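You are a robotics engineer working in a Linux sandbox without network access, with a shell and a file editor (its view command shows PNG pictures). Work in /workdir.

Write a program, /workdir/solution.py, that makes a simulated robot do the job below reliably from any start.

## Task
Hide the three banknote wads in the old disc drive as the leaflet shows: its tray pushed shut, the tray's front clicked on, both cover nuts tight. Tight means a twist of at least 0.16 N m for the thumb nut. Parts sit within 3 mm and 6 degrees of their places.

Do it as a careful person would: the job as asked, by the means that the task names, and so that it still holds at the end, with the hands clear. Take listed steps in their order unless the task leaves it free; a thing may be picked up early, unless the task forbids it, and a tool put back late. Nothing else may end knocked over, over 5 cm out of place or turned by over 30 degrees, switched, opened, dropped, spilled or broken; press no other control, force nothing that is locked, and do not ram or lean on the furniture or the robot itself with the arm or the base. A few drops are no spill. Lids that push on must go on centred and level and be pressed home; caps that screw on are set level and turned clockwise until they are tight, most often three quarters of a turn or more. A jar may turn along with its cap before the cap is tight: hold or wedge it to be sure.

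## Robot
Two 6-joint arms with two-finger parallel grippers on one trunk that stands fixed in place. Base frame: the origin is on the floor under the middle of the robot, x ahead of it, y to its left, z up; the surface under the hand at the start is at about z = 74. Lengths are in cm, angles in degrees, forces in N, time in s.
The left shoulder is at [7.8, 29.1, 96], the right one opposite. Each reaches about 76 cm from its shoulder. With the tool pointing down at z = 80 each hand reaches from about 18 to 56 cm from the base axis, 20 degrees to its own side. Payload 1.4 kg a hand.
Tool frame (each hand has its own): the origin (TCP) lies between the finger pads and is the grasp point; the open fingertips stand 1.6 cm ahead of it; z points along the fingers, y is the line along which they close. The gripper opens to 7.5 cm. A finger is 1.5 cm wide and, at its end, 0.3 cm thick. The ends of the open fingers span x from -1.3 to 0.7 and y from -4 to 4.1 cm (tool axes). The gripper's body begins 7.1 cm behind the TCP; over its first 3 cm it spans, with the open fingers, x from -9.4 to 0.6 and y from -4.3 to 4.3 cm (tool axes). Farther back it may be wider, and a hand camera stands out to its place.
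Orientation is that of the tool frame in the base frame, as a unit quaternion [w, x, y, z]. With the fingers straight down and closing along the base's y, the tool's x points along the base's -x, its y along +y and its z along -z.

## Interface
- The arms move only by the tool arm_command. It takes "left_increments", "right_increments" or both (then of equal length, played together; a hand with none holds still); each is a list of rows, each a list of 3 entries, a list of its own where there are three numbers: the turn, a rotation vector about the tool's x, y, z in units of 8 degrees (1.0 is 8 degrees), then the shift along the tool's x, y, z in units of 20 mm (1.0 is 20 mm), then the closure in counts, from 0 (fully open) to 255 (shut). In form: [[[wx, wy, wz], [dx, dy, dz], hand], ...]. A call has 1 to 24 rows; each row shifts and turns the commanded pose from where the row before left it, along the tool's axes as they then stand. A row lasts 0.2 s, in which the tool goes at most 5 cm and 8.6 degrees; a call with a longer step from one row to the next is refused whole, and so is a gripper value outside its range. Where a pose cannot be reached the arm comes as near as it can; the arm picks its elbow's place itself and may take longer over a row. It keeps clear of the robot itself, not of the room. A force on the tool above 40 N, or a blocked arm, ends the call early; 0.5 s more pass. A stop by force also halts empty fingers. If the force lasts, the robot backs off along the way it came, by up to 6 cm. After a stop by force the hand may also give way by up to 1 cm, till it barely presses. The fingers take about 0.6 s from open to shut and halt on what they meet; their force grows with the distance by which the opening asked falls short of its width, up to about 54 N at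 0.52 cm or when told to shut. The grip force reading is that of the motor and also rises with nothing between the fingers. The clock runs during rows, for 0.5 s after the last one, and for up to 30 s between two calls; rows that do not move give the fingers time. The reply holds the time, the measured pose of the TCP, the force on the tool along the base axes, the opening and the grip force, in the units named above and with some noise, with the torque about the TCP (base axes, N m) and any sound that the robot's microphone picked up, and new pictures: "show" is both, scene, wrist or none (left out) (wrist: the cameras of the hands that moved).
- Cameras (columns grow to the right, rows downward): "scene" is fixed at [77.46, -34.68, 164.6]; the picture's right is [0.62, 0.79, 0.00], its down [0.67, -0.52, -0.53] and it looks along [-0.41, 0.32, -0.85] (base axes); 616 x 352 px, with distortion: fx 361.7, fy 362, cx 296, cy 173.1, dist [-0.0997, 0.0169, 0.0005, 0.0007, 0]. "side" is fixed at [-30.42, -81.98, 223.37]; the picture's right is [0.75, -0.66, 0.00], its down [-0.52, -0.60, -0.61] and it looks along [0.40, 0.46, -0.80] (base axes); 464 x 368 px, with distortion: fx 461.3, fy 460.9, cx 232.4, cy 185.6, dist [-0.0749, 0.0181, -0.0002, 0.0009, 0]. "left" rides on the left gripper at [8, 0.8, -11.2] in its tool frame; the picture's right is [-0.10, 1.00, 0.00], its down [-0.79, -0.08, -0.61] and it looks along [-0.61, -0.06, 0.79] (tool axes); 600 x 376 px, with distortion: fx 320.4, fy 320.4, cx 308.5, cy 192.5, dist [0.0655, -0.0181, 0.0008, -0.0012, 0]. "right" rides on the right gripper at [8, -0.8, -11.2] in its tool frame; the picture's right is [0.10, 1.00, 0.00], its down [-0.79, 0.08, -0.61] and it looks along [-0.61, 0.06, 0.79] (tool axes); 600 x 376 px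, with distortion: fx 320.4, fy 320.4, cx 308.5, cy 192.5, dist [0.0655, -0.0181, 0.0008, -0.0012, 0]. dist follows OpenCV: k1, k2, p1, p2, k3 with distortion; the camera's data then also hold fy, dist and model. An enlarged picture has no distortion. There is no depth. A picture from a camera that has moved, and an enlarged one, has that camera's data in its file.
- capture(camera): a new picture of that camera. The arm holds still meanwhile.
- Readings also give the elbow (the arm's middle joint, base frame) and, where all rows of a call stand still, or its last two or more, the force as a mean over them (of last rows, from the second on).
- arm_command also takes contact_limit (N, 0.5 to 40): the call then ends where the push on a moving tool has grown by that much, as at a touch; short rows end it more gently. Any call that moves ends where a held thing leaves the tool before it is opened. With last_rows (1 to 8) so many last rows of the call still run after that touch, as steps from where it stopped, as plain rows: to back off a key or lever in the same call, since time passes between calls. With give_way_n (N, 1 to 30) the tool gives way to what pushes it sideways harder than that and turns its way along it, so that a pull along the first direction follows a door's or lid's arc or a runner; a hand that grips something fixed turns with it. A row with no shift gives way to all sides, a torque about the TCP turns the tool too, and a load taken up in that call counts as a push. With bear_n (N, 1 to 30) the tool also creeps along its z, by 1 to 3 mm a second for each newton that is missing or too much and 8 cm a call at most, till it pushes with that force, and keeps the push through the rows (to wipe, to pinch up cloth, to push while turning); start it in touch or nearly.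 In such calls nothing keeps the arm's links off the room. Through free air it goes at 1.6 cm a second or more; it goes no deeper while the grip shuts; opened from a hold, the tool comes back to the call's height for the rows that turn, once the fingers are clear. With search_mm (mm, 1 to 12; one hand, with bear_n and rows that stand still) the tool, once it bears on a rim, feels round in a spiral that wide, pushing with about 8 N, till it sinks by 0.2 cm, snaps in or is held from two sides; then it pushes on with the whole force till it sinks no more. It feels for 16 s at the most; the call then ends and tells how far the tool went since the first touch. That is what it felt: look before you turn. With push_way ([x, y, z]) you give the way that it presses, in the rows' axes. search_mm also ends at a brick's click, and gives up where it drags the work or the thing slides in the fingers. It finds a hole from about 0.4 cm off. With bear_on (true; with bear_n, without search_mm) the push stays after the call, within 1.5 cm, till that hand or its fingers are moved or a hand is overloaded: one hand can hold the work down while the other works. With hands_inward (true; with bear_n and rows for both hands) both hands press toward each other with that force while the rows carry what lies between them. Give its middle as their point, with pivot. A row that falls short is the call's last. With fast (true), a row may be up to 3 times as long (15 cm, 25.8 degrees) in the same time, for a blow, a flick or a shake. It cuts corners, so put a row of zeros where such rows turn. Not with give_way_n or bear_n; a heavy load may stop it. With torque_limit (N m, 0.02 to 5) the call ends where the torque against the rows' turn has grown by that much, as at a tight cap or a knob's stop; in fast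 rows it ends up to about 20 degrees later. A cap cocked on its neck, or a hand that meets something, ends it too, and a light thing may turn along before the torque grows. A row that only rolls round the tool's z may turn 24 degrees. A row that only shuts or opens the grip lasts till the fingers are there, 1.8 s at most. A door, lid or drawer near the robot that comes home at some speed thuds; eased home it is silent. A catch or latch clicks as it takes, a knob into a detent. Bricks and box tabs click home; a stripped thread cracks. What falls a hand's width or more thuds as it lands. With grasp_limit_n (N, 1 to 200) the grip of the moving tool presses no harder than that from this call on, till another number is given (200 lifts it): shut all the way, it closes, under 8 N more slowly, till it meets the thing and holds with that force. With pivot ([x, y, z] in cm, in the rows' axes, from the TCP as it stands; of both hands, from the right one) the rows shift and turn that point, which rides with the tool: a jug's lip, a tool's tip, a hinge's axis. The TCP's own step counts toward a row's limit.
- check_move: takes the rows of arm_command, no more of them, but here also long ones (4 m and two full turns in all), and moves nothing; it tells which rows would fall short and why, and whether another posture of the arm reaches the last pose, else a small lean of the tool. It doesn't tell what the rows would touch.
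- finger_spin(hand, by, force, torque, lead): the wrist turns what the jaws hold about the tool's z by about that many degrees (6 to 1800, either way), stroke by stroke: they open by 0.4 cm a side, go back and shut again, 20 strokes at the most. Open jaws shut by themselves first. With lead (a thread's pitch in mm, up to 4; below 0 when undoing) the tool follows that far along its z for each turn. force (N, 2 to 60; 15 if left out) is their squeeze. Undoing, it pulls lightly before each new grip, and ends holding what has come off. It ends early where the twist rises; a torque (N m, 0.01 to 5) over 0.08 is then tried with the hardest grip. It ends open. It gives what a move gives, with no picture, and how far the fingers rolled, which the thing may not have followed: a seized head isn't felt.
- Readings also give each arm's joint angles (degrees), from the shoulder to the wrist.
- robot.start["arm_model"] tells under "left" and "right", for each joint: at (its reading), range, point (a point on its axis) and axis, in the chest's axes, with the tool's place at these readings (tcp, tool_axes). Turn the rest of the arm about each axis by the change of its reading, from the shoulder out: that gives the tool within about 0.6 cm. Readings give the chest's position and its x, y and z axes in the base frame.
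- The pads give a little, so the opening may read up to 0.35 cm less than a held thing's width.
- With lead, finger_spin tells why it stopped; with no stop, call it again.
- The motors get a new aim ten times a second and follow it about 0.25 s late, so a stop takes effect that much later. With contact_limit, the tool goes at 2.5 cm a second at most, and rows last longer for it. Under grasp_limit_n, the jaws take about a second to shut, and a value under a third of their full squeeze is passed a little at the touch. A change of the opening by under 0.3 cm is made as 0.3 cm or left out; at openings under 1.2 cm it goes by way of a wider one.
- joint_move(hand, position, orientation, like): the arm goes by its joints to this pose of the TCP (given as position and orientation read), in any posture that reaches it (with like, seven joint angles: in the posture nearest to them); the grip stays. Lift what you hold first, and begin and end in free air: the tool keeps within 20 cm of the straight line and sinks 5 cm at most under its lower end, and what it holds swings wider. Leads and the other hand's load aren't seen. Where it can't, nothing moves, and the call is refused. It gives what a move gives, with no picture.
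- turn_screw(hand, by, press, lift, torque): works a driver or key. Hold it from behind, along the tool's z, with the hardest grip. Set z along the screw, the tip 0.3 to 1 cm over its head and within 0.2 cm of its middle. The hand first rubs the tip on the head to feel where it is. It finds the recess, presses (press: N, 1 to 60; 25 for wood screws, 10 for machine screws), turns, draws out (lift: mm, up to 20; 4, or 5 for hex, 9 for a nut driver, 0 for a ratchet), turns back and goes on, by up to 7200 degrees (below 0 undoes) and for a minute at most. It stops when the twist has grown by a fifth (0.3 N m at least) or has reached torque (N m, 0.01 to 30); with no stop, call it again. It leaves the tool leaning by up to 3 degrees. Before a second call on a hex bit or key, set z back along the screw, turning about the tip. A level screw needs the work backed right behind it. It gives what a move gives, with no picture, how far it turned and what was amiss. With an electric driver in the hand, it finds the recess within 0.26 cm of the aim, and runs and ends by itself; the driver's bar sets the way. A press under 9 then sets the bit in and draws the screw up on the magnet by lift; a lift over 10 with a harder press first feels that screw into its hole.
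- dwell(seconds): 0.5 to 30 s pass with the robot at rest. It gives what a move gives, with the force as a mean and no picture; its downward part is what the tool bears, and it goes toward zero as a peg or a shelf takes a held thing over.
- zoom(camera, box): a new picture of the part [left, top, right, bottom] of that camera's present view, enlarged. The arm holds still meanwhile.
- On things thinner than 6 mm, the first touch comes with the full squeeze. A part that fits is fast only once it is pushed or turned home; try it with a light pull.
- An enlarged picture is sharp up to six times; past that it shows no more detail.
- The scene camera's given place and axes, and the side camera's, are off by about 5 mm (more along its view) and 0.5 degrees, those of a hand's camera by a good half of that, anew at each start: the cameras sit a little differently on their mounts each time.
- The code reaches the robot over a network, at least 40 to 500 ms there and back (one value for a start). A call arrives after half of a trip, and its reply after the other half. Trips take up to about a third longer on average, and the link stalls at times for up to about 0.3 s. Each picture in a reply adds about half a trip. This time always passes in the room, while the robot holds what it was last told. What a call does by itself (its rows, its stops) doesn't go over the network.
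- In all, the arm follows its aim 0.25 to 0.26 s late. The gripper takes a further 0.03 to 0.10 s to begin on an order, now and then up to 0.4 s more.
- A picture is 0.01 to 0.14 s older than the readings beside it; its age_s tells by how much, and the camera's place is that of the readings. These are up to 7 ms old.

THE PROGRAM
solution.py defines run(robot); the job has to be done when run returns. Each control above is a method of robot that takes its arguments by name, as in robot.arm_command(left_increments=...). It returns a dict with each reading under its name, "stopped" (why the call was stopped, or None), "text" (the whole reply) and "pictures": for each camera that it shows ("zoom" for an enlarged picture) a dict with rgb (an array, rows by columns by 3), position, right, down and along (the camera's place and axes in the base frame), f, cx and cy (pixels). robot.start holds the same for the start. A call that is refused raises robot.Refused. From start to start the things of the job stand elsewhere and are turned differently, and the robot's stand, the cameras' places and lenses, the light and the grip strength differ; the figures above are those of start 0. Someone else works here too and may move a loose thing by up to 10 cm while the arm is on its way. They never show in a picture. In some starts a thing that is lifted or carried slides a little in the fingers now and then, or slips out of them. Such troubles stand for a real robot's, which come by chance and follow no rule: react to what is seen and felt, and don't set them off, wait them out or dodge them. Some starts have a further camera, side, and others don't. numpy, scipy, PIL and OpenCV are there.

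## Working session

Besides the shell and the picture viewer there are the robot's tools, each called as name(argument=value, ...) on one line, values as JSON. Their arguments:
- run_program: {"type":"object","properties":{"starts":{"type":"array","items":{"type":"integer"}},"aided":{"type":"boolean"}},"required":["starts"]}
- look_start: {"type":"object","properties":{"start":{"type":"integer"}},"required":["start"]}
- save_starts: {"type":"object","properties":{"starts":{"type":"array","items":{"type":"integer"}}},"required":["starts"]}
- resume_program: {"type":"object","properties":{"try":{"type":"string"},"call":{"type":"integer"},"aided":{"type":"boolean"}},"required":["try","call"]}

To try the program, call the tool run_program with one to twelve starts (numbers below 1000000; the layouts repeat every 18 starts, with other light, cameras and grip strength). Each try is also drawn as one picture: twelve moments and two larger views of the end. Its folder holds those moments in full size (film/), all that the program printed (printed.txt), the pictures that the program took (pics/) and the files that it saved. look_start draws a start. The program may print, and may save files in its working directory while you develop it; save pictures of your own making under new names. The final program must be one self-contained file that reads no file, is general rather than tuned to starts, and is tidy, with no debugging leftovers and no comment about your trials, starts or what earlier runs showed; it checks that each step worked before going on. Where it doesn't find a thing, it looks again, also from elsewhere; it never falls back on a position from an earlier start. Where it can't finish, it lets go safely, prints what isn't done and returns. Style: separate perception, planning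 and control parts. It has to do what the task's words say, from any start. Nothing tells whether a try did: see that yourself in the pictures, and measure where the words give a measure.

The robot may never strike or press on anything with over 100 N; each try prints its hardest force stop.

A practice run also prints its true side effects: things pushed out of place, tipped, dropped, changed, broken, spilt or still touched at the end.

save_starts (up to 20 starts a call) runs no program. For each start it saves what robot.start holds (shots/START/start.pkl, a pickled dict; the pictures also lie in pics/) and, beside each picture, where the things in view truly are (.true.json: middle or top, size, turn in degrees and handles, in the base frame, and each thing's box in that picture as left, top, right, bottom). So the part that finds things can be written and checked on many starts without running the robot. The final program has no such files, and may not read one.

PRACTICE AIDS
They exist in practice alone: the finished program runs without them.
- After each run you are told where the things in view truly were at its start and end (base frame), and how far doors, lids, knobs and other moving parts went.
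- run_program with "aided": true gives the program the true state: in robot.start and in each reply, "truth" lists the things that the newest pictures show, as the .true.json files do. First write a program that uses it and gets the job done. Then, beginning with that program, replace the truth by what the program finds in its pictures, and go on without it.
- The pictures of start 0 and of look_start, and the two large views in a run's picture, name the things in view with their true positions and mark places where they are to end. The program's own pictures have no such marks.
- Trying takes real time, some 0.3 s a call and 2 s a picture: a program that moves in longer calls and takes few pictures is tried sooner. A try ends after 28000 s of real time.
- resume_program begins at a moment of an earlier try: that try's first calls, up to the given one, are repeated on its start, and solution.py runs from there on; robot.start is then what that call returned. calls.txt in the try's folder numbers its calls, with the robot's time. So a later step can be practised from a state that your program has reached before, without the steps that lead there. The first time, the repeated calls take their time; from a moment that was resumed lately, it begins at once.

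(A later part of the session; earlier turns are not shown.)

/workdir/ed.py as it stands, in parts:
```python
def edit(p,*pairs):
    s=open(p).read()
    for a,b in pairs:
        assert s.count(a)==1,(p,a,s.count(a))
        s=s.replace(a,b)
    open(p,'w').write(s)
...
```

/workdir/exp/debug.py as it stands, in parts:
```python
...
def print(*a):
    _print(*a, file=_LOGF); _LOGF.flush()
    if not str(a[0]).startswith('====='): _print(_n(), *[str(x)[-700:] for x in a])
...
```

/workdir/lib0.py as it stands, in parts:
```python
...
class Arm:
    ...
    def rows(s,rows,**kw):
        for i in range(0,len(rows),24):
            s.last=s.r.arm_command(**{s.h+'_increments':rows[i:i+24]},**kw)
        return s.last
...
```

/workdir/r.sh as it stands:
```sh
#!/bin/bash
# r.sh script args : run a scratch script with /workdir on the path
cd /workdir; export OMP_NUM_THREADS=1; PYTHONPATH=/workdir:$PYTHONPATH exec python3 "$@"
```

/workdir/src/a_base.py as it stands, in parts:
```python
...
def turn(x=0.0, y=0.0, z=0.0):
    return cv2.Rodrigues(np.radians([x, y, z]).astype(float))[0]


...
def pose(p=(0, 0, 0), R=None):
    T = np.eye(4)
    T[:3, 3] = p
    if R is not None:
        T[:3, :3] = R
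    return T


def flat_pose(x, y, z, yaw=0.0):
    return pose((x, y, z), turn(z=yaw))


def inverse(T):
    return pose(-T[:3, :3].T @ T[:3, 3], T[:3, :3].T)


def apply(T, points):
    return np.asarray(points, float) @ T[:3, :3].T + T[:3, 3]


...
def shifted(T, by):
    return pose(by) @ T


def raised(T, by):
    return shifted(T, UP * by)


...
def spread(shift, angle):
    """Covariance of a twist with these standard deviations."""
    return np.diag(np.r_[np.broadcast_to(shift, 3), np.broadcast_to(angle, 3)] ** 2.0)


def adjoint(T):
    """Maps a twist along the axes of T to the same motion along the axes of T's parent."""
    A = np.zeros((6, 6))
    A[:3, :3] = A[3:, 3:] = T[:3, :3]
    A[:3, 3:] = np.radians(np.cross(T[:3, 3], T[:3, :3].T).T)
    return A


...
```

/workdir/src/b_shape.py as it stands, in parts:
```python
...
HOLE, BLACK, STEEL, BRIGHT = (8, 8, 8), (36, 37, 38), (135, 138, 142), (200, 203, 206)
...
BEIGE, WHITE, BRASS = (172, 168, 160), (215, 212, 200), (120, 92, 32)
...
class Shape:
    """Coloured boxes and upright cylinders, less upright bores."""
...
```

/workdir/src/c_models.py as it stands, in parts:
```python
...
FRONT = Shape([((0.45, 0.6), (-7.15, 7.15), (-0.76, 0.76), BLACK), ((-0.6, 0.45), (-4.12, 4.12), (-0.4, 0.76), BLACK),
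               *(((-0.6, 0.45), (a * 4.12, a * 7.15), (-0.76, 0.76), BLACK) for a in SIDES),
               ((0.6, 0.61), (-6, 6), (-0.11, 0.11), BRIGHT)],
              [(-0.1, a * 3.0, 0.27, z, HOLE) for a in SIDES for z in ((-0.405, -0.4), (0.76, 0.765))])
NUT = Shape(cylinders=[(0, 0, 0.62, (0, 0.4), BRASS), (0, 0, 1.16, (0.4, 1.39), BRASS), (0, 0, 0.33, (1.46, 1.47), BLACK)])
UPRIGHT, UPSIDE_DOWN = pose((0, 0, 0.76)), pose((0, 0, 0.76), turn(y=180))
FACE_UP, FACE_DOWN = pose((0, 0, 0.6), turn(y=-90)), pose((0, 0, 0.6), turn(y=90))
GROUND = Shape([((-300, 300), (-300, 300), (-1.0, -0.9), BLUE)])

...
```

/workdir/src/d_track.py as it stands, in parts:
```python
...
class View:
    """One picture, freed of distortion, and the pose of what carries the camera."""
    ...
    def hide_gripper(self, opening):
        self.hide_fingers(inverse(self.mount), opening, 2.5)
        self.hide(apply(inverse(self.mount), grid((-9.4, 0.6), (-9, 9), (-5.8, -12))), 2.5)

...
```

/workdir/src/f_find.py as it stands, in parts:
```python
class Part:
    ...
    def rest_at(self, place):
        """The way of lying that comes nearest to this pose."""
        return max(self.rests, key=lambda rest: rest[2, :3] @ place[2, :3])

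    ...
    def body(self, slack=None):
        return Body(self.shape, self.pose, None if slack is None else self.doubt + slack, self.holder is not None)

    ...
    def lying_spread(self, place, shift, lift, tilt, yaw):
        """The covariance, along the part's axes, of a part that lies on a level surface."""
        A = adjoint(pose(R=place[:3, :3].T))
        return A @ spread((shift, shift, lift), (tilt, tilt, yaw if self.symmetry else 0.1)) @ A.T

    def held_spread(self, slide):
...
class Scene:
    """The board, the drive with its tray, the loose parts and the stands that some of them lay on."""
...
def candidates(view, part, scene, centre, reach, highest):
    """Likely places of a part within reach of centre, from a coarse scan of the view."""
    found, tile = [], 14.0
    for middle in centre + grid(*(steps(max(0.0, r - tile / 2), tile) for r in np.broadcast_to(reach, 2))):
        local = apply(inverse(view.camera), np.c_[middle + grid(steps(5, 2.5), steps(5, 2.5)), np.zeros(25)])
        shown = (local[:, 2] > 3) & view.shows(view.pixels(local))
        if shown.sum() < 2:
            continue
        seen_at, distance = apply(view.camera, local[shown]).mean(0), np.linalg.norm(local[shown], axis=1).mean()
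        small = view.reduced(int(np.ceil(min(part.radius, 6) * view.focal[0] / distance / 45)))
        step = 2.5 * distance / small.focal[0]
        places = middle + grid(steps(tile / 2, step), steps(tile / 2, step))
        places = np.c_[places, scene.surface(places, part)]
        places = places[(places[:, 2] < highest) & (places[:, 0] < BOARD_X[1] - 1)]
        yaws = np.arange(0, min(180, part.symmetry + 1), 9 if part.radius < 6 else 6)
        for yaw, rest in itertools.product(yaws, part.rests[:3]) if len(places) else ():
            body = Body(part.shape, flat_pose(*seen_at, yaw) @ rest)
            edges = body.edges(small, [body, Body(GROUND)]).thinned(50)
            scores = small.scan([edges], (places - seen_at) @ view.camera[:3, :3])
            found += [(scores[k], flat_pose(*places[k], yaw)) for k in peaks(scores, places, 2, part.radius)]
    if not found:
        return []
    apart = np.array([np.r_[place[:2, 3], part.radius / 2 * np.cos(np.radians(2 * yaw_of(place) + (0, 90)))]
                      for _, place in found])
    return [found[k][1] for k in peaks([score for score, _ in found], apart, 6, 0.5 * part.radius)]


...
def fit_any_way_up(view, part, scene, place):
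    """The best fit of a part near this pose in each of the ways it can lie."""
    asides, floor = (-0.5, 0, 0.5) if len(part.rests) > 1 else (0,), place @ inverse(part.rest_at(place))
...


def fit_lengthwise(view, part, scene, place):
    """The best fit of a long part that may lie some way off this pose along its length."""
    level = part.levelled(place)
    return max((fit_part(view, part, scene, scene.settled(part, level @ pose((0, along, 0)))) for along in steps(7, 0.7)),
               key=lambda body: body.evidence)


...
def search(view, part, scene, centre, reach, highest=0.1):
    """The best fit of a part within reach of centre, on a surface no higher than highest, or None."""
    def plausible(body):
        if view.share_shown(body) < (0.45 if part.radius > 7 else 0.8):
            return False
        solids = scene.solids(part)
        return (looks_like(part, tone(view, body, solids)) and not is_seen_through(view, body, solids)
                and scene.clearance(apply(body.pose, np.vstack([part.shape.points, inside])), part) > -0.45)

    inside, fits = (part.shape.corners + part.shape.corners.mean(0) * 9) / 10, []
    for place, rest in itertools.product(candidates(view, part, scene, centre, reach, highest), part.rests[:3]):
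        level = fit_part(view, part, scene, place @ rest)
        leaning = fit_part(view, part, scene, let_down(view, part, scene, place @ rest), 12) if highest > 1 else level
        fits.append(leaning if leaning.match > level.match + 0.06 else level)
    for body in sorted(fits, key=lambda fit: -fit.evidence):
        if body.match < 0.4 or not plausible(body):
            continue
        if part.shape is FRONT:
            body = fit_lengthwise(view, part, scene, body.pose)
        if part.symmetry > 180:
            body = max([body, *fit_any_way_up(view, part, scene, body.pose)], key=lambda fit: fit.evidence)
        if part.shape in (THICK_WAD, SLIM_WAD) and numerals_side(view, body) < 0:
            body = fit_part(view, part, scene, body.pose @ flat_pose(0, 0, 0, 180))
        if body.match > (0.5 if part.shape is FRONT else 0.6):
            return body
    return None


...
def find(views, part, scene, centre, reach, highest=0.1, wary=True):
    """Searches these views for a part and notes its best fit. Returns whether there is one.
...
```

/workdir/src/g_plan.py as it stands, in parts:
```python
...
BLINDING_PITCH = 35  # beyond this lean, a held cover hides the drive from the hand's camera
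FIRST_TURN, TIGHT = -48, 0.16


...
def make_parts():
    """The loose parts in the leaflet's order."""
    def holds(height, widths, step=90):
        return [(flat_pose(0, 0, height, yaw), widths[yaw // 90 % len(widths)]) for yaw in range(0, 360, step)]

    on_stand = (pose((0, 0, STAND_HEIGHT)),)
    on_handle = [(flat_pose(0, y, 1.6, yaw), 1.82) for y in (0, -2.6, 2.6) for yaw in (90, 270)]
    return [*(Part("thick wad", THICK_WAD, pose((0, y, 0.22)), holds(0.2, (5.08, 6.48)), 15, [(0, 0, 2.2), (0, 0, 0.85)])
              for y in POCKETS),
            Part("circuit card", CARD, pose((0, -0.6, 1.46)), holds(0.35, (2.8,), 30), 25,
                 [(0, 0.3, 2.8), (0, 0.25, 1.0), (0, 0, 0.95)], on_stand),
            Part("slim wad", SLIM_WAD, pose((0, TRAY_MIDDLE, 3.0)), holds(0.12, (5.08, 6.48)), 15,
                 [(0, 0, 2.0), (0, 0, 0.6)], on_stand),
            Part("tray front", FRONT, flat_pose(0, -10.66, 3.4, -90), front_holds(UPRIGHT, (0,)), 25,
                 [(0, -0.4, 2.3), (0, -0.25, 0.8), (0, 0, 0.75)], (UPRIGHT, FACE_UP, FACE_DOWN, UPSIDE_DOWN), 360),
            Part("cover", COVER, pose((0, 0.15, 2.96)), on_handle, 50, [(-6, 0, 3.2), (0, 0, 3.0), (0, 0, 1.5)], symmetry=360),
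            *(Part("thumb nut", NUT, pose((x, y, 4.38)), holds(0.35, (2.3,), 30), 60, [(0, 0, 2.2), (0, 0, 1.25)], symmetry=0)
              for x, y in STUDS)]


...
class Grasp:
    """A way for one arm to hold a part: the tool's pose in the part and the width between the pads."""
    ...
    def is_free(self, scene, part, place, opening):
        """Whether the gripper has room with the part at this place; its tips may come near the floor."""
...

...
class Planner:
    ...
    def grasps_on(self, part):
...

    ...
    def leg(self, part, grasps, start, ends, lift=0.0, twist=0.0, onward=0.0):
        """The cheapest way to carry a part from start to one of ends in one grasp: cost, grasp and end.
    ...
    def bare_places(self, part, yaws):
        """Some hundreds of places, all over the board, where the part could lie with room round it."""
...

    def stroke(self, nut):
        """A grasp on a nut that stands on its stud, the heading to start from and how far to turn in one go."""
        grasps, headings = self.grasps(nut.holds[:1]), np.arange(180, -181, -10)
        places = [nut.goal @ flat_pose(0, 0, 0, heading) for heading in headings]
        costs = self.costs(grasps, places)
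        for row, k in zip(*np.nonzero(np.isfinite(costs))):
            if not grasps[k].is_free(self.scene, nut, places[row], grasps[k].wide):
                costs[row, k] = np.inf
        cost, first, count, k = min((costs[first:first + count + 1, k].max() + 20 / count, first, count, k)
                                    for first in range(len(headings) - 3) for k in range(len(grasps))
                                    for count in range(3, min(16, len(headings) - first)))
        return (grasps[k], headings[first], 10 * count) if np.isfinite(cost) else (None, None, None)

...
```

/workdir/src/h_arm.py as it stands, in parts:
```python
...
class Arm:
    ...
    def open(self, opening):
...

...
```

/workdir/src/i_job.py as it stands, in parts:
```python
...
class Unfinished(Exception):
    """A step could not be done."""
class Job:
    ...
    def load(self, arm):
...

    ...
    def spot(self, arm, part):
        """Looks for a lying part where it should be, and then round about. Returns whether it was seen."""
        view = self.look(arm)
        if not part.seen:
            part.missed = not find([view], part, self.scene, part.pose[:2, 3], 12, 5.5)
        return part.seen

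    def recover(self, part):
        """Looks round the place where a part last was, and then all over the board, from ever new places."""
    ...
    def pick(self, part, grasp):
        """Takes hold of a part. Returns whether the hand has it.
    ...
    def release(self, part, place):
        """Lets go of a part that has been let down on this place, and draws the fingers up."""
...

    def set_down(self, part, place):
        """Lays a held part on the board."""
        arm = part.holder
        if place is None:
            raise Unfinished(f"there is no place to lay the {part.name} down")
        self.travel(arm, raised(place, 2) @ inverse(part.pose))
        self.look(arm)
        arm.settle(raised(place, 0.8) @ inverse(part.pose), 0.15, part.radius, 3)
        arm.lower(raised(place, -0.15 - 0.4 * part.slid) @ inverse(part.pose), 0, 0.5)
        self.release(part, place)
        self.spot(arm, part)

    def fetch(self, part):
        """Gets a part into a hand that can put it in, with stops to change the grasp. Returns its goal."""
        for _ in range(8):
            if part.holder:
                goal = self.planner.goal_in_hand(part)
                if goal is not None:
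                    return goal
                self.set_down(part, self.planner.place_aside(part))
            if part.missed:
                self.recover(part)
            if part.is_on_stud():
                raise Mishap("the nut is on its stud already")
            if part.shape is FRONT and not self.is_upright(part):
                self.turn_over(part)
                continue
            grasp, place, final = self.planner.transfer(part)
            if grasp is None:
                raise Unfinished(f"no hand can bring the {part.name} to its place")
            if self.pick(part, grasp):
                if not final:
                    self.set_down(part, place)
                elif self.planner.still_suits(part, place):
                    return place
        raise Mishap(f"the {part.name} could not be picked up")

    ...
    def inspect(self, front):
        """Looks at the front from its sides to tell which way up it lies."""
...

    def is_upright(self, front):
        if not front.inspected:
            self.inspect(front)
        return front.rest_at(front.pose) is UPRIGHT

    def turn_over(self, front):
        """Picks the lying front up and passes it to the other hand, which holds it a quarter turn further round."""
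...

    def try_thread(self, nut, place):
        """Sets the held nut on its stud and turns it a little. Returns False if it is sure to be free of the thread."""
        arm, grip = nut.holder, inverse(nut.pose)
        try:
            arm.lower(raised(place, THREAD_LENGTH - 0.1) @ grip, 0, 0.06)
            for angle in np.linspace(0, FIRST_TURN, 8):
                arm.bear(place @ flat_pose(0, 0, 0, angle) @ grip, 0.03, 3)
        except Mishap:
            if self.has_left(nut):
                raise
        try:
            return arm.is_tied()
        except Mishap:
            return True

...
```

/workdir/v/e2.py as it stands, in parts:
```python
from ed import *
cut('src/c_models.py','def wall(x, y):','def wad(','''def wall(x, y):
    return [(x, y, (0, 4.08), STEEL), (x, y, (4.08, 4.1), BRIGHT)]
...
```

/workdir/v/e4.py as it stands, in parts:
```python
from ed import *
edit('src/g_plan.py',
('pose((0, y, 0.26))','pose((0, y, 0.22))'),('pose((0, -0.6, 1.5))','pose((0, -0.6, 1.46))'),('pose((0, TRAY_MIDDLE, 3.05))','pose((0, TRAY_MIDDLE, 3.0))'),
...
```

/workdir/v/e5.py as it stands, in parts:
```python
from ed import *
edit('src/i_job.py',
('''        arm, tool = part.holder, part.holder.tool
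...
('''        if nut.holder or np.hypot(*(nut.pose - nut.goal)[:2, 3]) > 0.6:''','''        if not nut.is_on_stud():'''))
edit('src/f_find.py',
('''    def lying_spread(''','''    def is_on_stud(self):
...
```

```bash
cd /workdir && cat src/a_base.py | sed -n 1,124p; cat exp/debug.py exp/drop.py mk.sh
```

```text
"""Hides three banknote wads in an old disc drive and closes it up, step by step as the leaflet shows.

Parts of this file: geometry, models, perception, planning, control, the job.
Lengths are in cm and angles in degrees. The world frame has its origin on the parts board under the middle of
the drive; y runs from the tray to the studs and z points up.
"""
import itertools

import cv2
import numpy as np
from scipy.spatial import ConvexHull
from scipy.spatial.transform import Rotation


# ======================================================================================================================
# Geometry
# ======================================================================================================================

UP = np.array([0.0, 0.0, 1.0])
DOWN = np.diag([-1.0, 1.0, -1.0])
SIDES = (-1, 1)
CORNERS = list(itertools.product(SIDES, SIDES))


def turn(x=0.0, y=0.0, z=0.0):
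    return cv2.Rodrigues(np.radians([x, y, z]).astype(float))[0]


def turn_vector(R):
    return np.degrees(Rotation.from_matrix(R).as_rotvec())


def pose(p=(0, 0, 0), R=None):
    T = np.eye(4)
    T[:3, 3] = p
    if R is not None:
        T[:3, :3] = R
    return T


def flat_pose(x, y, z, yaw=0.0):
    return pose((x, y, z), turn(z=yaw))


def inverse(T):
    return pose(-T[:3, :3].T @ T[:3, 3], T[:3, :3].T)


def apply(T, points):
    return np.asarray(points, float) @ T[:3, :3].T + T[:3, 3]


def moved(T, twist):
    """T after a small shift and turn along its own axes."""
    return T @ pose(twist[:3], turn(*twist[3:]))


def twist_between(A, B):
    D = inverse(A) @ B
    return np.r_[D[:3, 3], turn_vector(D[:3, :3])]


def shifted(T, by):
    return pose(by) @ T


def raised(T, by):
    return shifted(T, UP * by)


def offset_between(A, B):
    """Shift and turn from A to B along the world's axes."""
    return np.r_[B[:3, 3] - A[:3, 3], turn_vector(B[:3, :3] @ A[:3, :3].T)]


def line(A, B, stride=1.5):
    """Poses on the straight way from A to B, without A."""
    twist = twist_between(A, B)
    count = int(max(np.linalg.norm(twist[:3]), np.linalg.norm(twist[3:]) / 3) / stride) + 1
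    return [moved(A, twist * (k + 1) / count) for k in range(count)]


def unit(v):
    return v / np.maximum(np.linalg.norm(v, axis=-1, keepdims=True), 1e-9)


def wrap(angle, period=360.0):
    return (angle + period / 2) % period - period / 2


def yaw_of(T):
    """Heading of a thing, taken from its y axis."""
    return np.degrees(np.arctan2(-T[0, 1], T[1, 1]))


def tilt_of(T):
    return np.degrees(np.arccos(np.clip(T[2, 2], -1, 1)))


def spread(shift, angle):
    """Covariance of a twist with these standard deviations."""
    return np.diag(np.r_[np.broadcast_to(shift, 3), np.broadcast_to(angle, 3)] ** 2.0)


def adjoint(T):
    """Maps a twist along the axes of T to the same motion along the axes of T's parent."""
    A = np.zeros((6, 6))
    A[:3, :3] = A[3:, 3:] = T[:3, :3]
    A[:3, 3:] = np.radians(np.cross(T[:3, 3], T[:3, :3].T).T)
    return A


def grid(*axes):
    return np.stack(np.meshgrid(*axes, indexing="ij"), -1).reshape(-1, len(axes))


def spiral(number, pitch):
    """The level offset for a try with this number; the tries fill a growing disc evenly."""
    return turn(z=137.5 * number) @ (pitch * np.sqrt(number), 0, 0)


def steps(reach, step):
    count = int(np.ceil(reach / step))
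    return np.arange(-count, count + 1) * step


import pickle as _pickle, traceback as _tb, base64 as _b64, time as _time
np.set_printoptions(suppress=True, precision=2, linewidth=200)
LOG, _D = [], {'depth': 0, 'rec': None, 'job': None, 'base': 0, 'check': {}}
class _Recorder:
    def __init__(self, robot): self._r = robot; self.start = robot.start; self.Refused = robot.Refused; self.calls = []
    def __getattr__(self, name):
        def call(**kw):
            r = getattr(self._r, name)(**kw); self.calls.append((name, kw, r))
            if r.get('stopped'): _say('STOPPED', r['stopped'])
            if r.get('heard'): _say('SOUND', r.get('heard')); _print(_n(), r.get('heard'))
            if 'out of reach' in r['text']: _say('SHORT', [l for l in r['text'].split('\n') if 'out of reach' in l])
            return r
        return call
def _n(): return _D['base'] + len(_D['rec'].calls)
_LOGF = open('log.txt', 'w'); _print = print
def print(*a):
    _print(*a, file=_LOGF); _LOGF.flush()
    if not str(a[0]).startswith('====='): _print(_n(), *[str(x)[-700:] for x in a])
def _say(*a): _print('%4d' % _n(), '  ' * _D['depth'], *a, file=_LOGF)
def _fmt(x):
    if isinstance(x, Part): return x.name
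    if isinstance(x, Arm): return x.name
    if isinstance(x, Grasp): return f'<{x.arm.name} p{x.pitch} h{yaw_of(x.tool):.0f} w{x.width}>'
    if isinstance(x, np.ndarray) and x.shape == (4, 4): return f'[{x[0,3]:.2f} {x[1,3]:.2f} {x[2,3]:.2f} y{yaw_of(x):.1f} t{tilt_of(x):.1f}]'
    if isinstance(x, (float, np.floating)): return f'{x:.2f}'
    if isinstance(x, (tuple, list)): return '(' + ' '.join(map(_fmt, x[:6 if len(x) < 9 else 1])) + ')'
    if isinstance(x, np.ndarray) and x.size > 12: return '..'
    if isinstance(x, np.ndarray): return str(x).replace('\n', '')
    if isinstance(x, (View, Scene)): return type(x).__name__
    return str(x)
def _trace(cls, name, before=True, extra=None):
    f = getattr(cls, name, None) if cls else globals().get(name)
    if f is None: return
    def g(*a, **k):
        args = ' '.join(_fmt(x) for x in (a[1:] if cls else a)); n0 = _n()
        if before: _say(name, args)
        _D['depth'] += 1
        try: r = f(*a, **k)
        finally: _D['depth'] -= 1
        if not before or r is not None: _say(name, '' if before else args, '->', _fmt(r), f'({_n() - n0})', extra(*a) if extra else '')
        return r
    if cls: setattr(cls, name, g)
    else: globals()[name] = g
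for _name in [k for k, v in vars(Job).items() if callable(v) and not isinstance(v, staticmethod) and k not in ('__init__', 'steps', 'look', 'load', 'travel', 'park', 'spot', 'persist', 'view_round')]: _trace(Job, _name)
_off = lambda arm, T, *a: offset_between(arm.tool, T)
for _name in ('settle', 'lower', 'push'): _trace(Arm, _name, False, _off)
_trace(Arm, 'is_tied', False); _trace(Arm, 'wring', False, lambda arm, p, *a: 'twist %.2f' % arm.twist_about(p)); _trace(Arm, 'turn_against', False, lambda arm, *a: 'twist %.2f' % arm.twist_about(apply(arm.tool, PAD_MIDDLE)))
_trace(Arm, 'shut', False, lambda arm, *a: (arm.opening, arm.reply[arm.name + '_grip_force']))
_trace(Planner, 'transfer', False); _trace(Planner, 'turn_over', False); _trace(Planner, 'place_aside', False); _trace(Planner, 'stroke', False); _trace(None, 'find', False, lambda v, p, *a: (_fmt(p.pose), p.tone)); _trace(None, 'find_tray', False); _trace(None, 'find_in_air', False)
_look = Eye.look
_note = Eye._note
def _note2(self, part, body):
    _note(self, part, body)
    if body.seen: _D['notes'].append((self.scene.parts.index(part), body.pose, body.held, body.match, body.seen))
Eye._note = _note2
def _look2(self, picture):
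    _D['notes'] = []; before = self.arm.tool; ok = _look(self, picture); v = self.view
    txt = ' '.join(f"{self.scene.parts[i].name.split()[-1]}{'*' * h}:{m:.2f}/{s:.0f}" + (_fmt(v.carrier @ T if h else T) if h or self.scene.parts[i] is _D.get('part') else '') for i, T, h, m, s in _D['notes'])
    _say('look', self.arm.name, f'{self.match:.2f}' + '' if ok else 'FAILED %.2f' % self.match, offset_between(before, v.carrier), txt)
    LOG.append(dict(n=_n(), k=len(_D['rec'].calls) - 1, arm=self.arm.name, carrier=v.carrier, mount=self.mount, opening=self.arm.opening, notes=_D['notes'], tray=self.scene.tray_out, ok=ok, joints=self.arm.joints, aim=self.arm.aim))
    return ok
Eye.look = _look2
_pick = Job.pick
def _pick2(self, part, *a): _D['part'] = part; return _pick(self, part, *a)
Job.pick = _pick2
_send = Arm.send
def _send2(self, aims, *a, **k):
    r = _send(self, aims, *a, **k); _D.setdefault('path', []).append((_n(), self.name, self.tool, self.joints, self.aim, self.opening)); return r
Arm.send = _send2
def _state(job):
    return dict(n=_n(), start=_D['start'], world=job.world, parked=[a.name for a in job.parked], tray=job.scene.tray_out, stands=[b.pose for b in job.scene.stands],
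                arms=[dict(f=(a.filter.state, a.filter.doubt, a.filter.last), mount=job.eyes[a].mount, v={k: v for k, v in vars(a).items() if k not in ('robot', 'kinematics', 'filter', 'reply')}) for a in job.arms],
                parts=[{k: getattr(p, k) for k in ('pose', 'origin', 'doubt', 'tone', 'seen', 'missed', 'inspected', 'stayed')} for p in job.scene.parts])
_init, _steps = Job.__init__, Job.steps
def _init2(self, robot):
    S = globals().get('RESUME')
    if S is None:
        _D['start'] = {k: v for k, v in dict(robot.start).items() if k not in ('pictures', 'text', 'truth')}
        return _init(self, robot)
    S = _pickle.loads(_b64.b64decode(S)); _D['base'] = S['n']; robot.start = _D['start'] = S['start']; _D['skip'] = S['step']
    self.scene = Scene(make_parts()); self.world = S['world']; self.scene.tray_out = S['tray']; self.robot = robot
    self.arms = [Arm(robot, n, self.world) for n in ('left', 'right')]; self.eyes = {}
    for a, s in zip(self.arms, S['arms']):
        a.filter.state, a.filter.doubt, a.filter.last = s['f']; vars(a).update(s['v']); a.aim = a.aim - vars(a).pop('bias', 0)
        e = self.eyes[a] = Eye.__new__(Eye); e.other = self.arms[a is self.arms[0]]; e.arm, e.scene, e.mount, e.view, e.match = a, self.scene, s['mount'], None, 0.0
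    for p, s in zip(self.scene.parts, S['parts']): vars(p).update(s)
    self.scene.stands = [Body(sh, T) for sh, T in zip((p.stand().shape for p in self.scene.parts[2:4]), S['stands'])] if S['stands'] else []
    self.lost = False; self.fixed_cameras = ['scene']; self.planner = Planner(self.arms, self.scene); self.parked = {a for a in self.arms if a.name in S['parked']}
def _steps2(self):
    def wrapped(k, name, f):
        def g():
            _D['check'].setdefault(k, dict(_state(self), step=k)); print('=====', k, name, 'call', _n(), 'cpu %.0f' % _time.process_time()); f()
        return name, g
    return [wrapped(k, *s) for k, s in enumerate(_steps(self)) if _D.get('skip', 0) <= k <= globals().get('LAST', 99) and k not in globals().get('SKIP', ())]
Job.__init__, Job.steps = _init2, _steps2
_persist = Job.persist
def _persist2(self, step):
    try: return _persist(self, step)
    except Unfinished: raise
    except Exception: print(_tb.format_exc()); raise
Job.persist = _persist2
_inner_run = run
def run(robot):
    rec = _D['rec'] = _Recorder(robot)
    try: _inner_run(rec)
    except Exception: print(_tb.format_exc())
    print('end', _n(), 'cpu %.0f' % _time.process_time(), 'MB', __import__('resource').getrusage(0).ru_maxrss // 1024)
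    _pickle.dump(dict(start=dict(robot.start), calls=rec.calls, log=LOG, check=_D['check'], path=_D.get('path'), base=_D['base']), open('rec.pkl', 'wb'))

# development only: lets go of each part once or twice in mid carry, skips the running down of the nuts, goes on after failures
_rng = {}
_drops = {}
_travel0 = Job.travel
def _truth(job, part):
    for name, kw, r in job.robot.calls[::-1][:1]:
        key = {'thick wad': 'green', 'circuit card': 'card', 'slim wad': 'slim', 'tray front': 'front', 'cover': 'cover', 'thumb nut': 'nut'}[part.name]
        for t in r.get('truth') or []:
            if key in t['name'] and 'centre' in t:
                p = apply(inverse(job.world), t['centre']) if 'O' not in _rng else np.array(t['centre']) - _rng['O']
                _say('TRUTH', t['name'], p, 'yaw', t.get('yaw', 0) + 90, 'tilt', t.get('tilt'))
def _travel1(self, arm, target, alone=True):
    part = self.load(arm)
    if 'r' not in _rng:
        _rng['r'] = np.random.default_rng(int(abs(self.world[0, 3] * 1e4)) + globals().get('SEED', 0))
        for t in self.robot.start.get('truth') or []:
            if t['name'] == 'old disc drive': _rng['O'] = np.r_[t['centre'][:2], 74.8]
    k = self.scene.parts.index(part) if part else None
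    if part is None or _drops.get(k, 0) >= DROPS.get(k, 0) or ('FRACS' not in globals() and _rng['r'].random() > 0.75): return _travel0(self, arm, target, alone)
    _drops[k] = _drops.get(k, 0) + 1
    for other in self.arms:
        if other is not arm and alone: self.park(other)
    self.parked.discard(arm)
    route = self.planner.route(arm, target, part); n = max(1, int(len(route) * (1 - _rng['r'].random() ** 1.3)))
    if 'FRACS' in globals(): n = max(1, int(len(route) * FRACS.pop(0)))
    arm.follow(route[:n]); _say('DROP', part.name, _fmt(arm.tool @ part.pose)); _print(_n(), 'DROP', part.name, _fmt(arm.tool @ part.pose))
    arm.closure = int(255 * (1 - min(WIDEST, part.grasp.width + 1.6) / WIDEST)); arm.follow(route[n:n + 2] or [route[-1]]); arm.send([arm.aim])
    arm.reply['stopped'] = 'the held thing left the tool'
    raise Mishap('test drop')
Job.travel = _travel1
_recover0 = Job.recover
def _recover1(self, part):
    try: _recover0(self, part)
    finally: _truth(self, part)
Job.recover = _recover1
Job.run_down = lambda self, nut: None
_persist0 = Job.persist
def _persist1(self, step):
    try: return _persist0(self, step)
    except Unfinished as e:
        print('FAILED STEP', e)
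        if globals().get('HALT'): raise
        self.regroup()
Job.persist = _persist1
#!/bin/bash
# mk.sh [-r run_dir step] ['python text'] : debug build, optionally resuming at a step of an earlier run
cd /workdir; : > v/extra.py
if [ "$1" = -r ]; then python3 - $2 $3 <<'PY'
import pickle,sys,base64
S=pickle.load(open(f'runs/{sys.argv[1]}/rec.pkl','rb'))['check'][int(sys.argv[2])]
open('v/extra.py','w').write('\nRESUME = %r\n'%base64.b64encode(pickle.dumps(S)));print('resume at call',S['n'])
PY
shift 3; fi
echo "$1" >> v/extra.py
./build.sh $EXP v/extra.py exp/debug.py
```

```bash
cd /workdir && cp -r src old/src_ctx16a && cat > /tmp/e3.py <<'E'
from ed import *
edit('src/c_models.py',
 ('''NUT = Shape(cylinders=[(0, 0, 0.62, (0, 0.4), BRASS), (0, 0, 1.16, (0.4, 1.39), BRASS), (0, 0, 0.33, (1.46, 1.47), BLACK)])
''','''NUT = Shape(cylinders=[(0, 0, 0.62, (0, 0.4), BRASS), (0, 0, 1.16, (0.4, 1.39), BRASS),
                       (0, 0, 0.35, (-0.01, 0), BLACK), (0, 0, 0.33, (1.46, 1.47), BLACK)])
'''),
 ('''GROUND =''','''ON_COLLAR, ON_RIM, ON_HEAD = np.eye(4), pose((-0.9, 0, 1.16), turn(y=90)), pose((0, 0, 1.47), turn(y=180))
GROUND ='''))
edit('src/f_find.py',
 ('''        A = adjoint(pose(R=place[:3, :3].T))
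        return A @ spread((shift, shift, lift), (tilt, tilt, yaw if self.symmetry else 0.1)) @ A.T
''','''        A, looks_round = adjoint(pose(R=place[:3, :3].T)), not self.symmetry and abs(place[2, 2]) > 0.7
        return A @ spread((shift, shift, lift), (tilt, tilt, 0.1 if looks_round else yaw)) @ A.T
'''),
 ('itertools.product(yaws, part.rests[:3])','itertools.product(yaws, part.rests)'),
 ('centre, reach, highest), part.rests[:3]):','centre, reach, highest), part.rests):'),
 ('if part.symmetry > 180:','if part.symmetry != 180:'),
 ('''def fit_lengthwise(''','''def check_way_up(view, nut, scene):
    """Notes that a nut lies otherwise than was thought, if this close view clearly shows so."""
    fits = sorted(fit_any_way_up(view, nut, scene, nut.pose), key=lambda body: -body.evidence)
    as_thought = next(body for body in fits if nut.rest_at(body.pose) is nut.rest_at(nut.pose))
    if fits[0].match > 0.6 and fits[0].evidence > as_thought.evidence + 2.5:
        nut.pose, nut.doubt = fits[0].pose, fits[0].doubt + nut.lying_spread(fits[0].pose, 0.1, 0.05, 0.2, 1.5)


def fit_lengthwise('''))
edit('src/g_plan.py',
 ('''FIRST_TURN, TIGHT = -48, 0.16
''','''FIRST_TURN, TIGHT, TIPPING_PITCH = -48, 0.16, 38
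'''),
 ('''    on_handle = ''','''    nut_rests = (ON_COLLAR, ON_HEAD, *(flat_pose(0, 0, 0, yaw) @ ON_RIM for yaw in range(0, 180, 30)))
    on_handle = '''),
 ('''[(0, 0, 2.2), (0, 0, 1.25)], symmetry=0)''','''[(0, 0, 2.2), (0, 0, 1.25)], nut_rests, 0)'''),
 ('''    def stroke(self, nut):''','''    def tipping_grasps(self, rest):
        """Grasps on a nut on its head or rim that lean as far one way at first as the other way once it is tipped."""
        return [Grasp(arm, inverse(rest) @ flat_pose(0, 0, 0.15 if rest is ON_HEAD else 0.5, heading), 2.3, pitch)
                for arm in self.arms for heading, pitch in ((0, -TIPPING_PITCH), (180, TIPPING_PITCH))]

    def tip_over(self, nut):
        """How to tip a nut from its head to its rim, or on to its collar; if it lies too awkwardly, how to move it.

        Returns its pose turned to suit the grasp, the grasp, the pose to let it go in and the one it then rocks to.
        """
        def onward(rest):
            if rest is ON_COLLAR:
                return self.costs(self.grasps_on(nut), floors).min(1)
            grasps = self.tipping_grasps(rest)
            return [min((cost for cost, grasp in zip(costs, grasps)
                         if cost < 20 and grasp.is_free(self.scene, nut, place, grasp.wide)), default=np.inf)
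                    for place, costs in zip(floors @ rest, self.costs(grasps, floors @ rest))]

        floors, options = np.array(self.bare_places(nut, range(0, 360, 30))), []
        rest, following = (ON_HEAD, ON_RIM) if nut.rest_at(nut.pose) is ON_HEAD else (ON_RIM, ON_COLLAR)
        tipped = pose(R=turn(y=-2 * TIPPING_PITCH)) @ rest
        tipped = raised(tipped, -apply(tipped, NUT.points)[:, 2].min())
        tipped = shifted(tipped, (following - tipped)[:3] @ (0, 0, 0.9, 1) * (1, 1, 0))
        plain = self.grasps([(grasp.frame, grasp.width) for grasp in self.tipping_grasps(rest)[:2]])
        for grasps, end, after, extra in ((self.tipping_grasps(rest), tipped, following, 0), (plain, rest, rest, 10)):
            later = onward(after)
            for spin in range(0, 360 if rest is ON_HEAD else 1, 30):
                start = nut.pose @ flat_pose(0, 0, 0, spin)
                cost, grasp, place = self.leg(nut, grasps, start, floors @ end, onward=later)
                if grasp is not None:
                    options.append((cost + extra, start, grasp, place, place @ inverse(end) @ after))
        return min(options, key=lambda option: option[0])[1:] if options else None

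    def stroke(self, nut):'''))
edit('src/i_job.py',
 ('''            part.missed = not find([view], part, self.scene, part.pose[:2, 3], 12, 5.5)
''','''            part.missed = not find([view], part, self.scene, part.pose[:2, 3], 12, 5.5)
        elif part.shape is NUT:
            check_way_up(view, part, self.scene)
'''),
 ('''    def set_down(self, part, place):
        """Lays a held part on the board."""
''','''    def set_down(self, part, place, rocks_to=None):
        """Lays a held part on the board, where it may rock to another pose."""
'''),
 ('''        self.release(part, place)
        self.spot(arm, part)''','''        self.release(part, place)
        if rocks_to is not None:
            part.pose, part.doubt = rocks_to, part.lying_spread(rocks_to, 0.4, 0.05, 0.2, 5)
        self.spot(arm, part)'''),
 ('''        for _ in range(8):
            if part.holder:''','''        for _ in range(12):
            if part.holder:'''),
 ('''            if part.shape is FRONT and not self.is_upright(part):
                self.turn_over(part)
                continue
''','''            if part.shape is FRONT and not part.inspected:
                self.inspect(part)
            if part.rest_at(part.pose) is not part.rests[0]:
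                (self.turn_over if part.shape is FRONT else self.tip_over)(part)
                continue
'''),
 ('''    def is_upright(self, front):
        if not front.inspected:
            self.inspect(front)
        return front.rest_at(front.pose) is UPRIGHT

''',''),
 ('''    def try_thread(self, nut, place):''','''    def tip_over(self, nut):
        """Brings a nut that has fallen over a quarter turn nearer to standing on its collar."""
        plan = self.planner.tip_over(nut)
        if plan is None:
            raise Unfinished("the hands cannot stand the nut up")
        nut.pose, grasp, place, rocks_to = plan
        if self.pick(nut, grasp):
            self.set_down(nut, place, rocks_to)

    def try_thread(self, nut, place):'''))
E
./r.sh /tmp/e3.py; cat ck.py; cat > t_nutup.py <<'E'
from dev import *
D=pickle.load(open('v/nutdata.pkl','rb'));rows=[]
for o in D[int(sys.argv[1])::int(sys.argv[2])]:
    v=View(o['pic'],o['carrier'],o['mount']);v.hide_gripper(o['opening'])
    inv=(o['run']=='032_start43' and o['n']>=585 and o['i']==7) or (o['run']=='042_start110' and ((o['i']==6 and o['n']>451) or o['n']>722))
    S=Scene(make_parts());nut=S.parts[6];nut.pose=o['T'];S.tray_out=0;t=time.time()
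    fits=fit_any_way_up(v,nut,S,nut.pose)
    ev=[max([b.evidence for b in fits if nut.rest_at(b.pose) is r],default=-9) for r in nut.rests[:3]]
    rows.append((inv,o['d'],*ev,time.time()-t))
    if inv or ev[0]-max(ev[1:])<1: print(o['run'],o['n'],o['i'],np.array(rows[-1]))
A=np.array(rows)
for lo,hi in ((0,15),(15,20),(20,26),(26,34),(34,60)):
    k=(A[:,0]==0)&(A[:,1]>=lo)&(A[:,1]<hi)
    if k.any(): print(lo,hi,k.sum(),np.percentile(A[k,2]-A[k,3],[0,5,50]),np.percentile(A[k,2]-A[k,4],[0,5,50]))
E
time ./r.sh t_nutup.py 0 2
```

```text
from dev import *
def load(run,step):
    R=pickle.load(open(f'runs/{run}/rec.pkl','rb'));S=R['check'][step]
    class Rb: pass
    r=Rb();r.start=S['start'];scene=Scene(make_parts());scene.tray_out=S['tray']
    arms=[Arm(r,n,S['world']) for n in ('left','right')]
    for a,s in zip(arms,S['arms']): a.filter.state,a.filter.doubt,a.filter.last=s['f'];vars(a).update(s['v'])
    for p,s in zip(scene.parts,S['parts']): vars(p).update(s)
    scene.stands=[Body(p.stand().shape,T) for p,T in zip(scene.parts[2:4],S['stands'])]
    return R,scene,arms,Planner(arms,scene)
f=lambda T:f'[{T[0,3]:.2f} {T[1,3]:.2f} {T[2,3]:.2f} y{yaw_of(T):.1f} t{tilt_of(T):.1f}]'
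031_start36 192 7 [ 0.   20.29  9.84 -0.33  9.43  0.68]
031_start36 200 7 [ 0.   20.52  8.88 -0.6  10.36  0.66]
032_start42 237 6 [ 0.   22.68  5.38  2.97  5.25  0.55]
032_start43 591 7 [ 1.   15.44  7.66 11.74 -1.25  0.75]
032_start43 610 7 [ 1.   18.05  9.71 11.36  5.72  0.64]
032_start43 615 7 [ 1.   14.75  7.18  9.84 -2.21  0.77]
032_start43 630 7 [ 1.   15.6   8.42  7.98 -0.62  0.81]
036_start78 244 7 [ 0.   23.05  6.8   0.22  6.43  0.83]
036_start79 260 7 [ 0.   35.51  3.32  2.2   3.36  0.74]
040_start93 201 7 [ 0.   20.26  2.93  1.9   4.5   0.58]
042_start110 734 7 [ 1.   16.48  8.99  8.16  0.95  0.59]
042_start110 752 7 [ 1.   18.96  8.02 10.43  7.87  0.58]
042_start110 759 7 [ 1.   15.58  8.53 11.93 -0.18  0.57]
042_start110 896 7 [ 1.   19.32  7.89 10.68  4.7   0.6 ]
042_start110 902 7 [ 1.   15.52  8.58  5.76 -1.18  0.6 ]
0 15 22 [ 7.17 10.13 15.57] [ 7.94  9.02 13.14]
15 20 72 [ 2.79  4.83 10.06] [1.97 4.53 9.68]
20 26 33 [1.03 2.15 5.6 ] [-1.57 -0.51  4.63]
26 34 49 [1.09 1.68 3.9 ] [2.13 3.18 5.17]
34 60 14 [1.12 1.34 2.34] [-0.04  1.86  3.78]
real	2m11.022s
user	2m3.211s
sys	0m0.328s
```

```bash
cd /workdir && ls && wc -l src/*.py
```

```text
P.json
an1.py
an10.py
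an2.py
an3.py
an4.py
an5.py
an6.py
an7.py
an8.py
an9.py
an_drift.py
build.sh
bundle.py
bundle2.py
calib1.py
calib2.py
calib3.py
calib4.py
cams.pkl
ck.py
dev.py
ed.py
exp
fake.py
fric.npy
lib0.py
mk.sh
mont.py
objs.pkl
old
orth.py
path.py
pics
plot.py
pmodel.py
r.sh
replay.py
runs
shots
show.py
sim1.py
sim2.py
solution.py
src
start0
startviews.pkl
t_102.py
t_105.py
t_113.py
t_113b.py
t_bias.py
t_board.py
t_body.py
t_body2.py
t_cov3.py
t_cover.py
t_cover2.py
t_dbg.py
t_dbg2.py
t_drops.py
t_dropstat.py
t_edge.py
t_evid.py
t_find.py
t_front.py
t_gain.py
t_gone.py
t_hand.py
t_hold.py
t_ih.py
t_ins.py
t_lag.py
t_lag2.py
t_low.py
t_mount.py
t_nut.py
t_nutdata.py
t_nutup.py
t_park.py
t_plan.py
t_push.py
t_refind.py
t_reg.py
t_seat1.py
t_slides.py
t_still.py
t_stop.py
t_stop2.py
t_thread.py
t_tr.py
v
vw.py
   124 src/a_base.py
    99 src/b_shape.py
   165 src/c_models.py
   369 src/d_track.py
    64 src/e_filter.py
   427 src/f_find.py
   301 src/g_plan.py
   232 src/h_arm.py
   569 src/i_job.py
  2350 total
```

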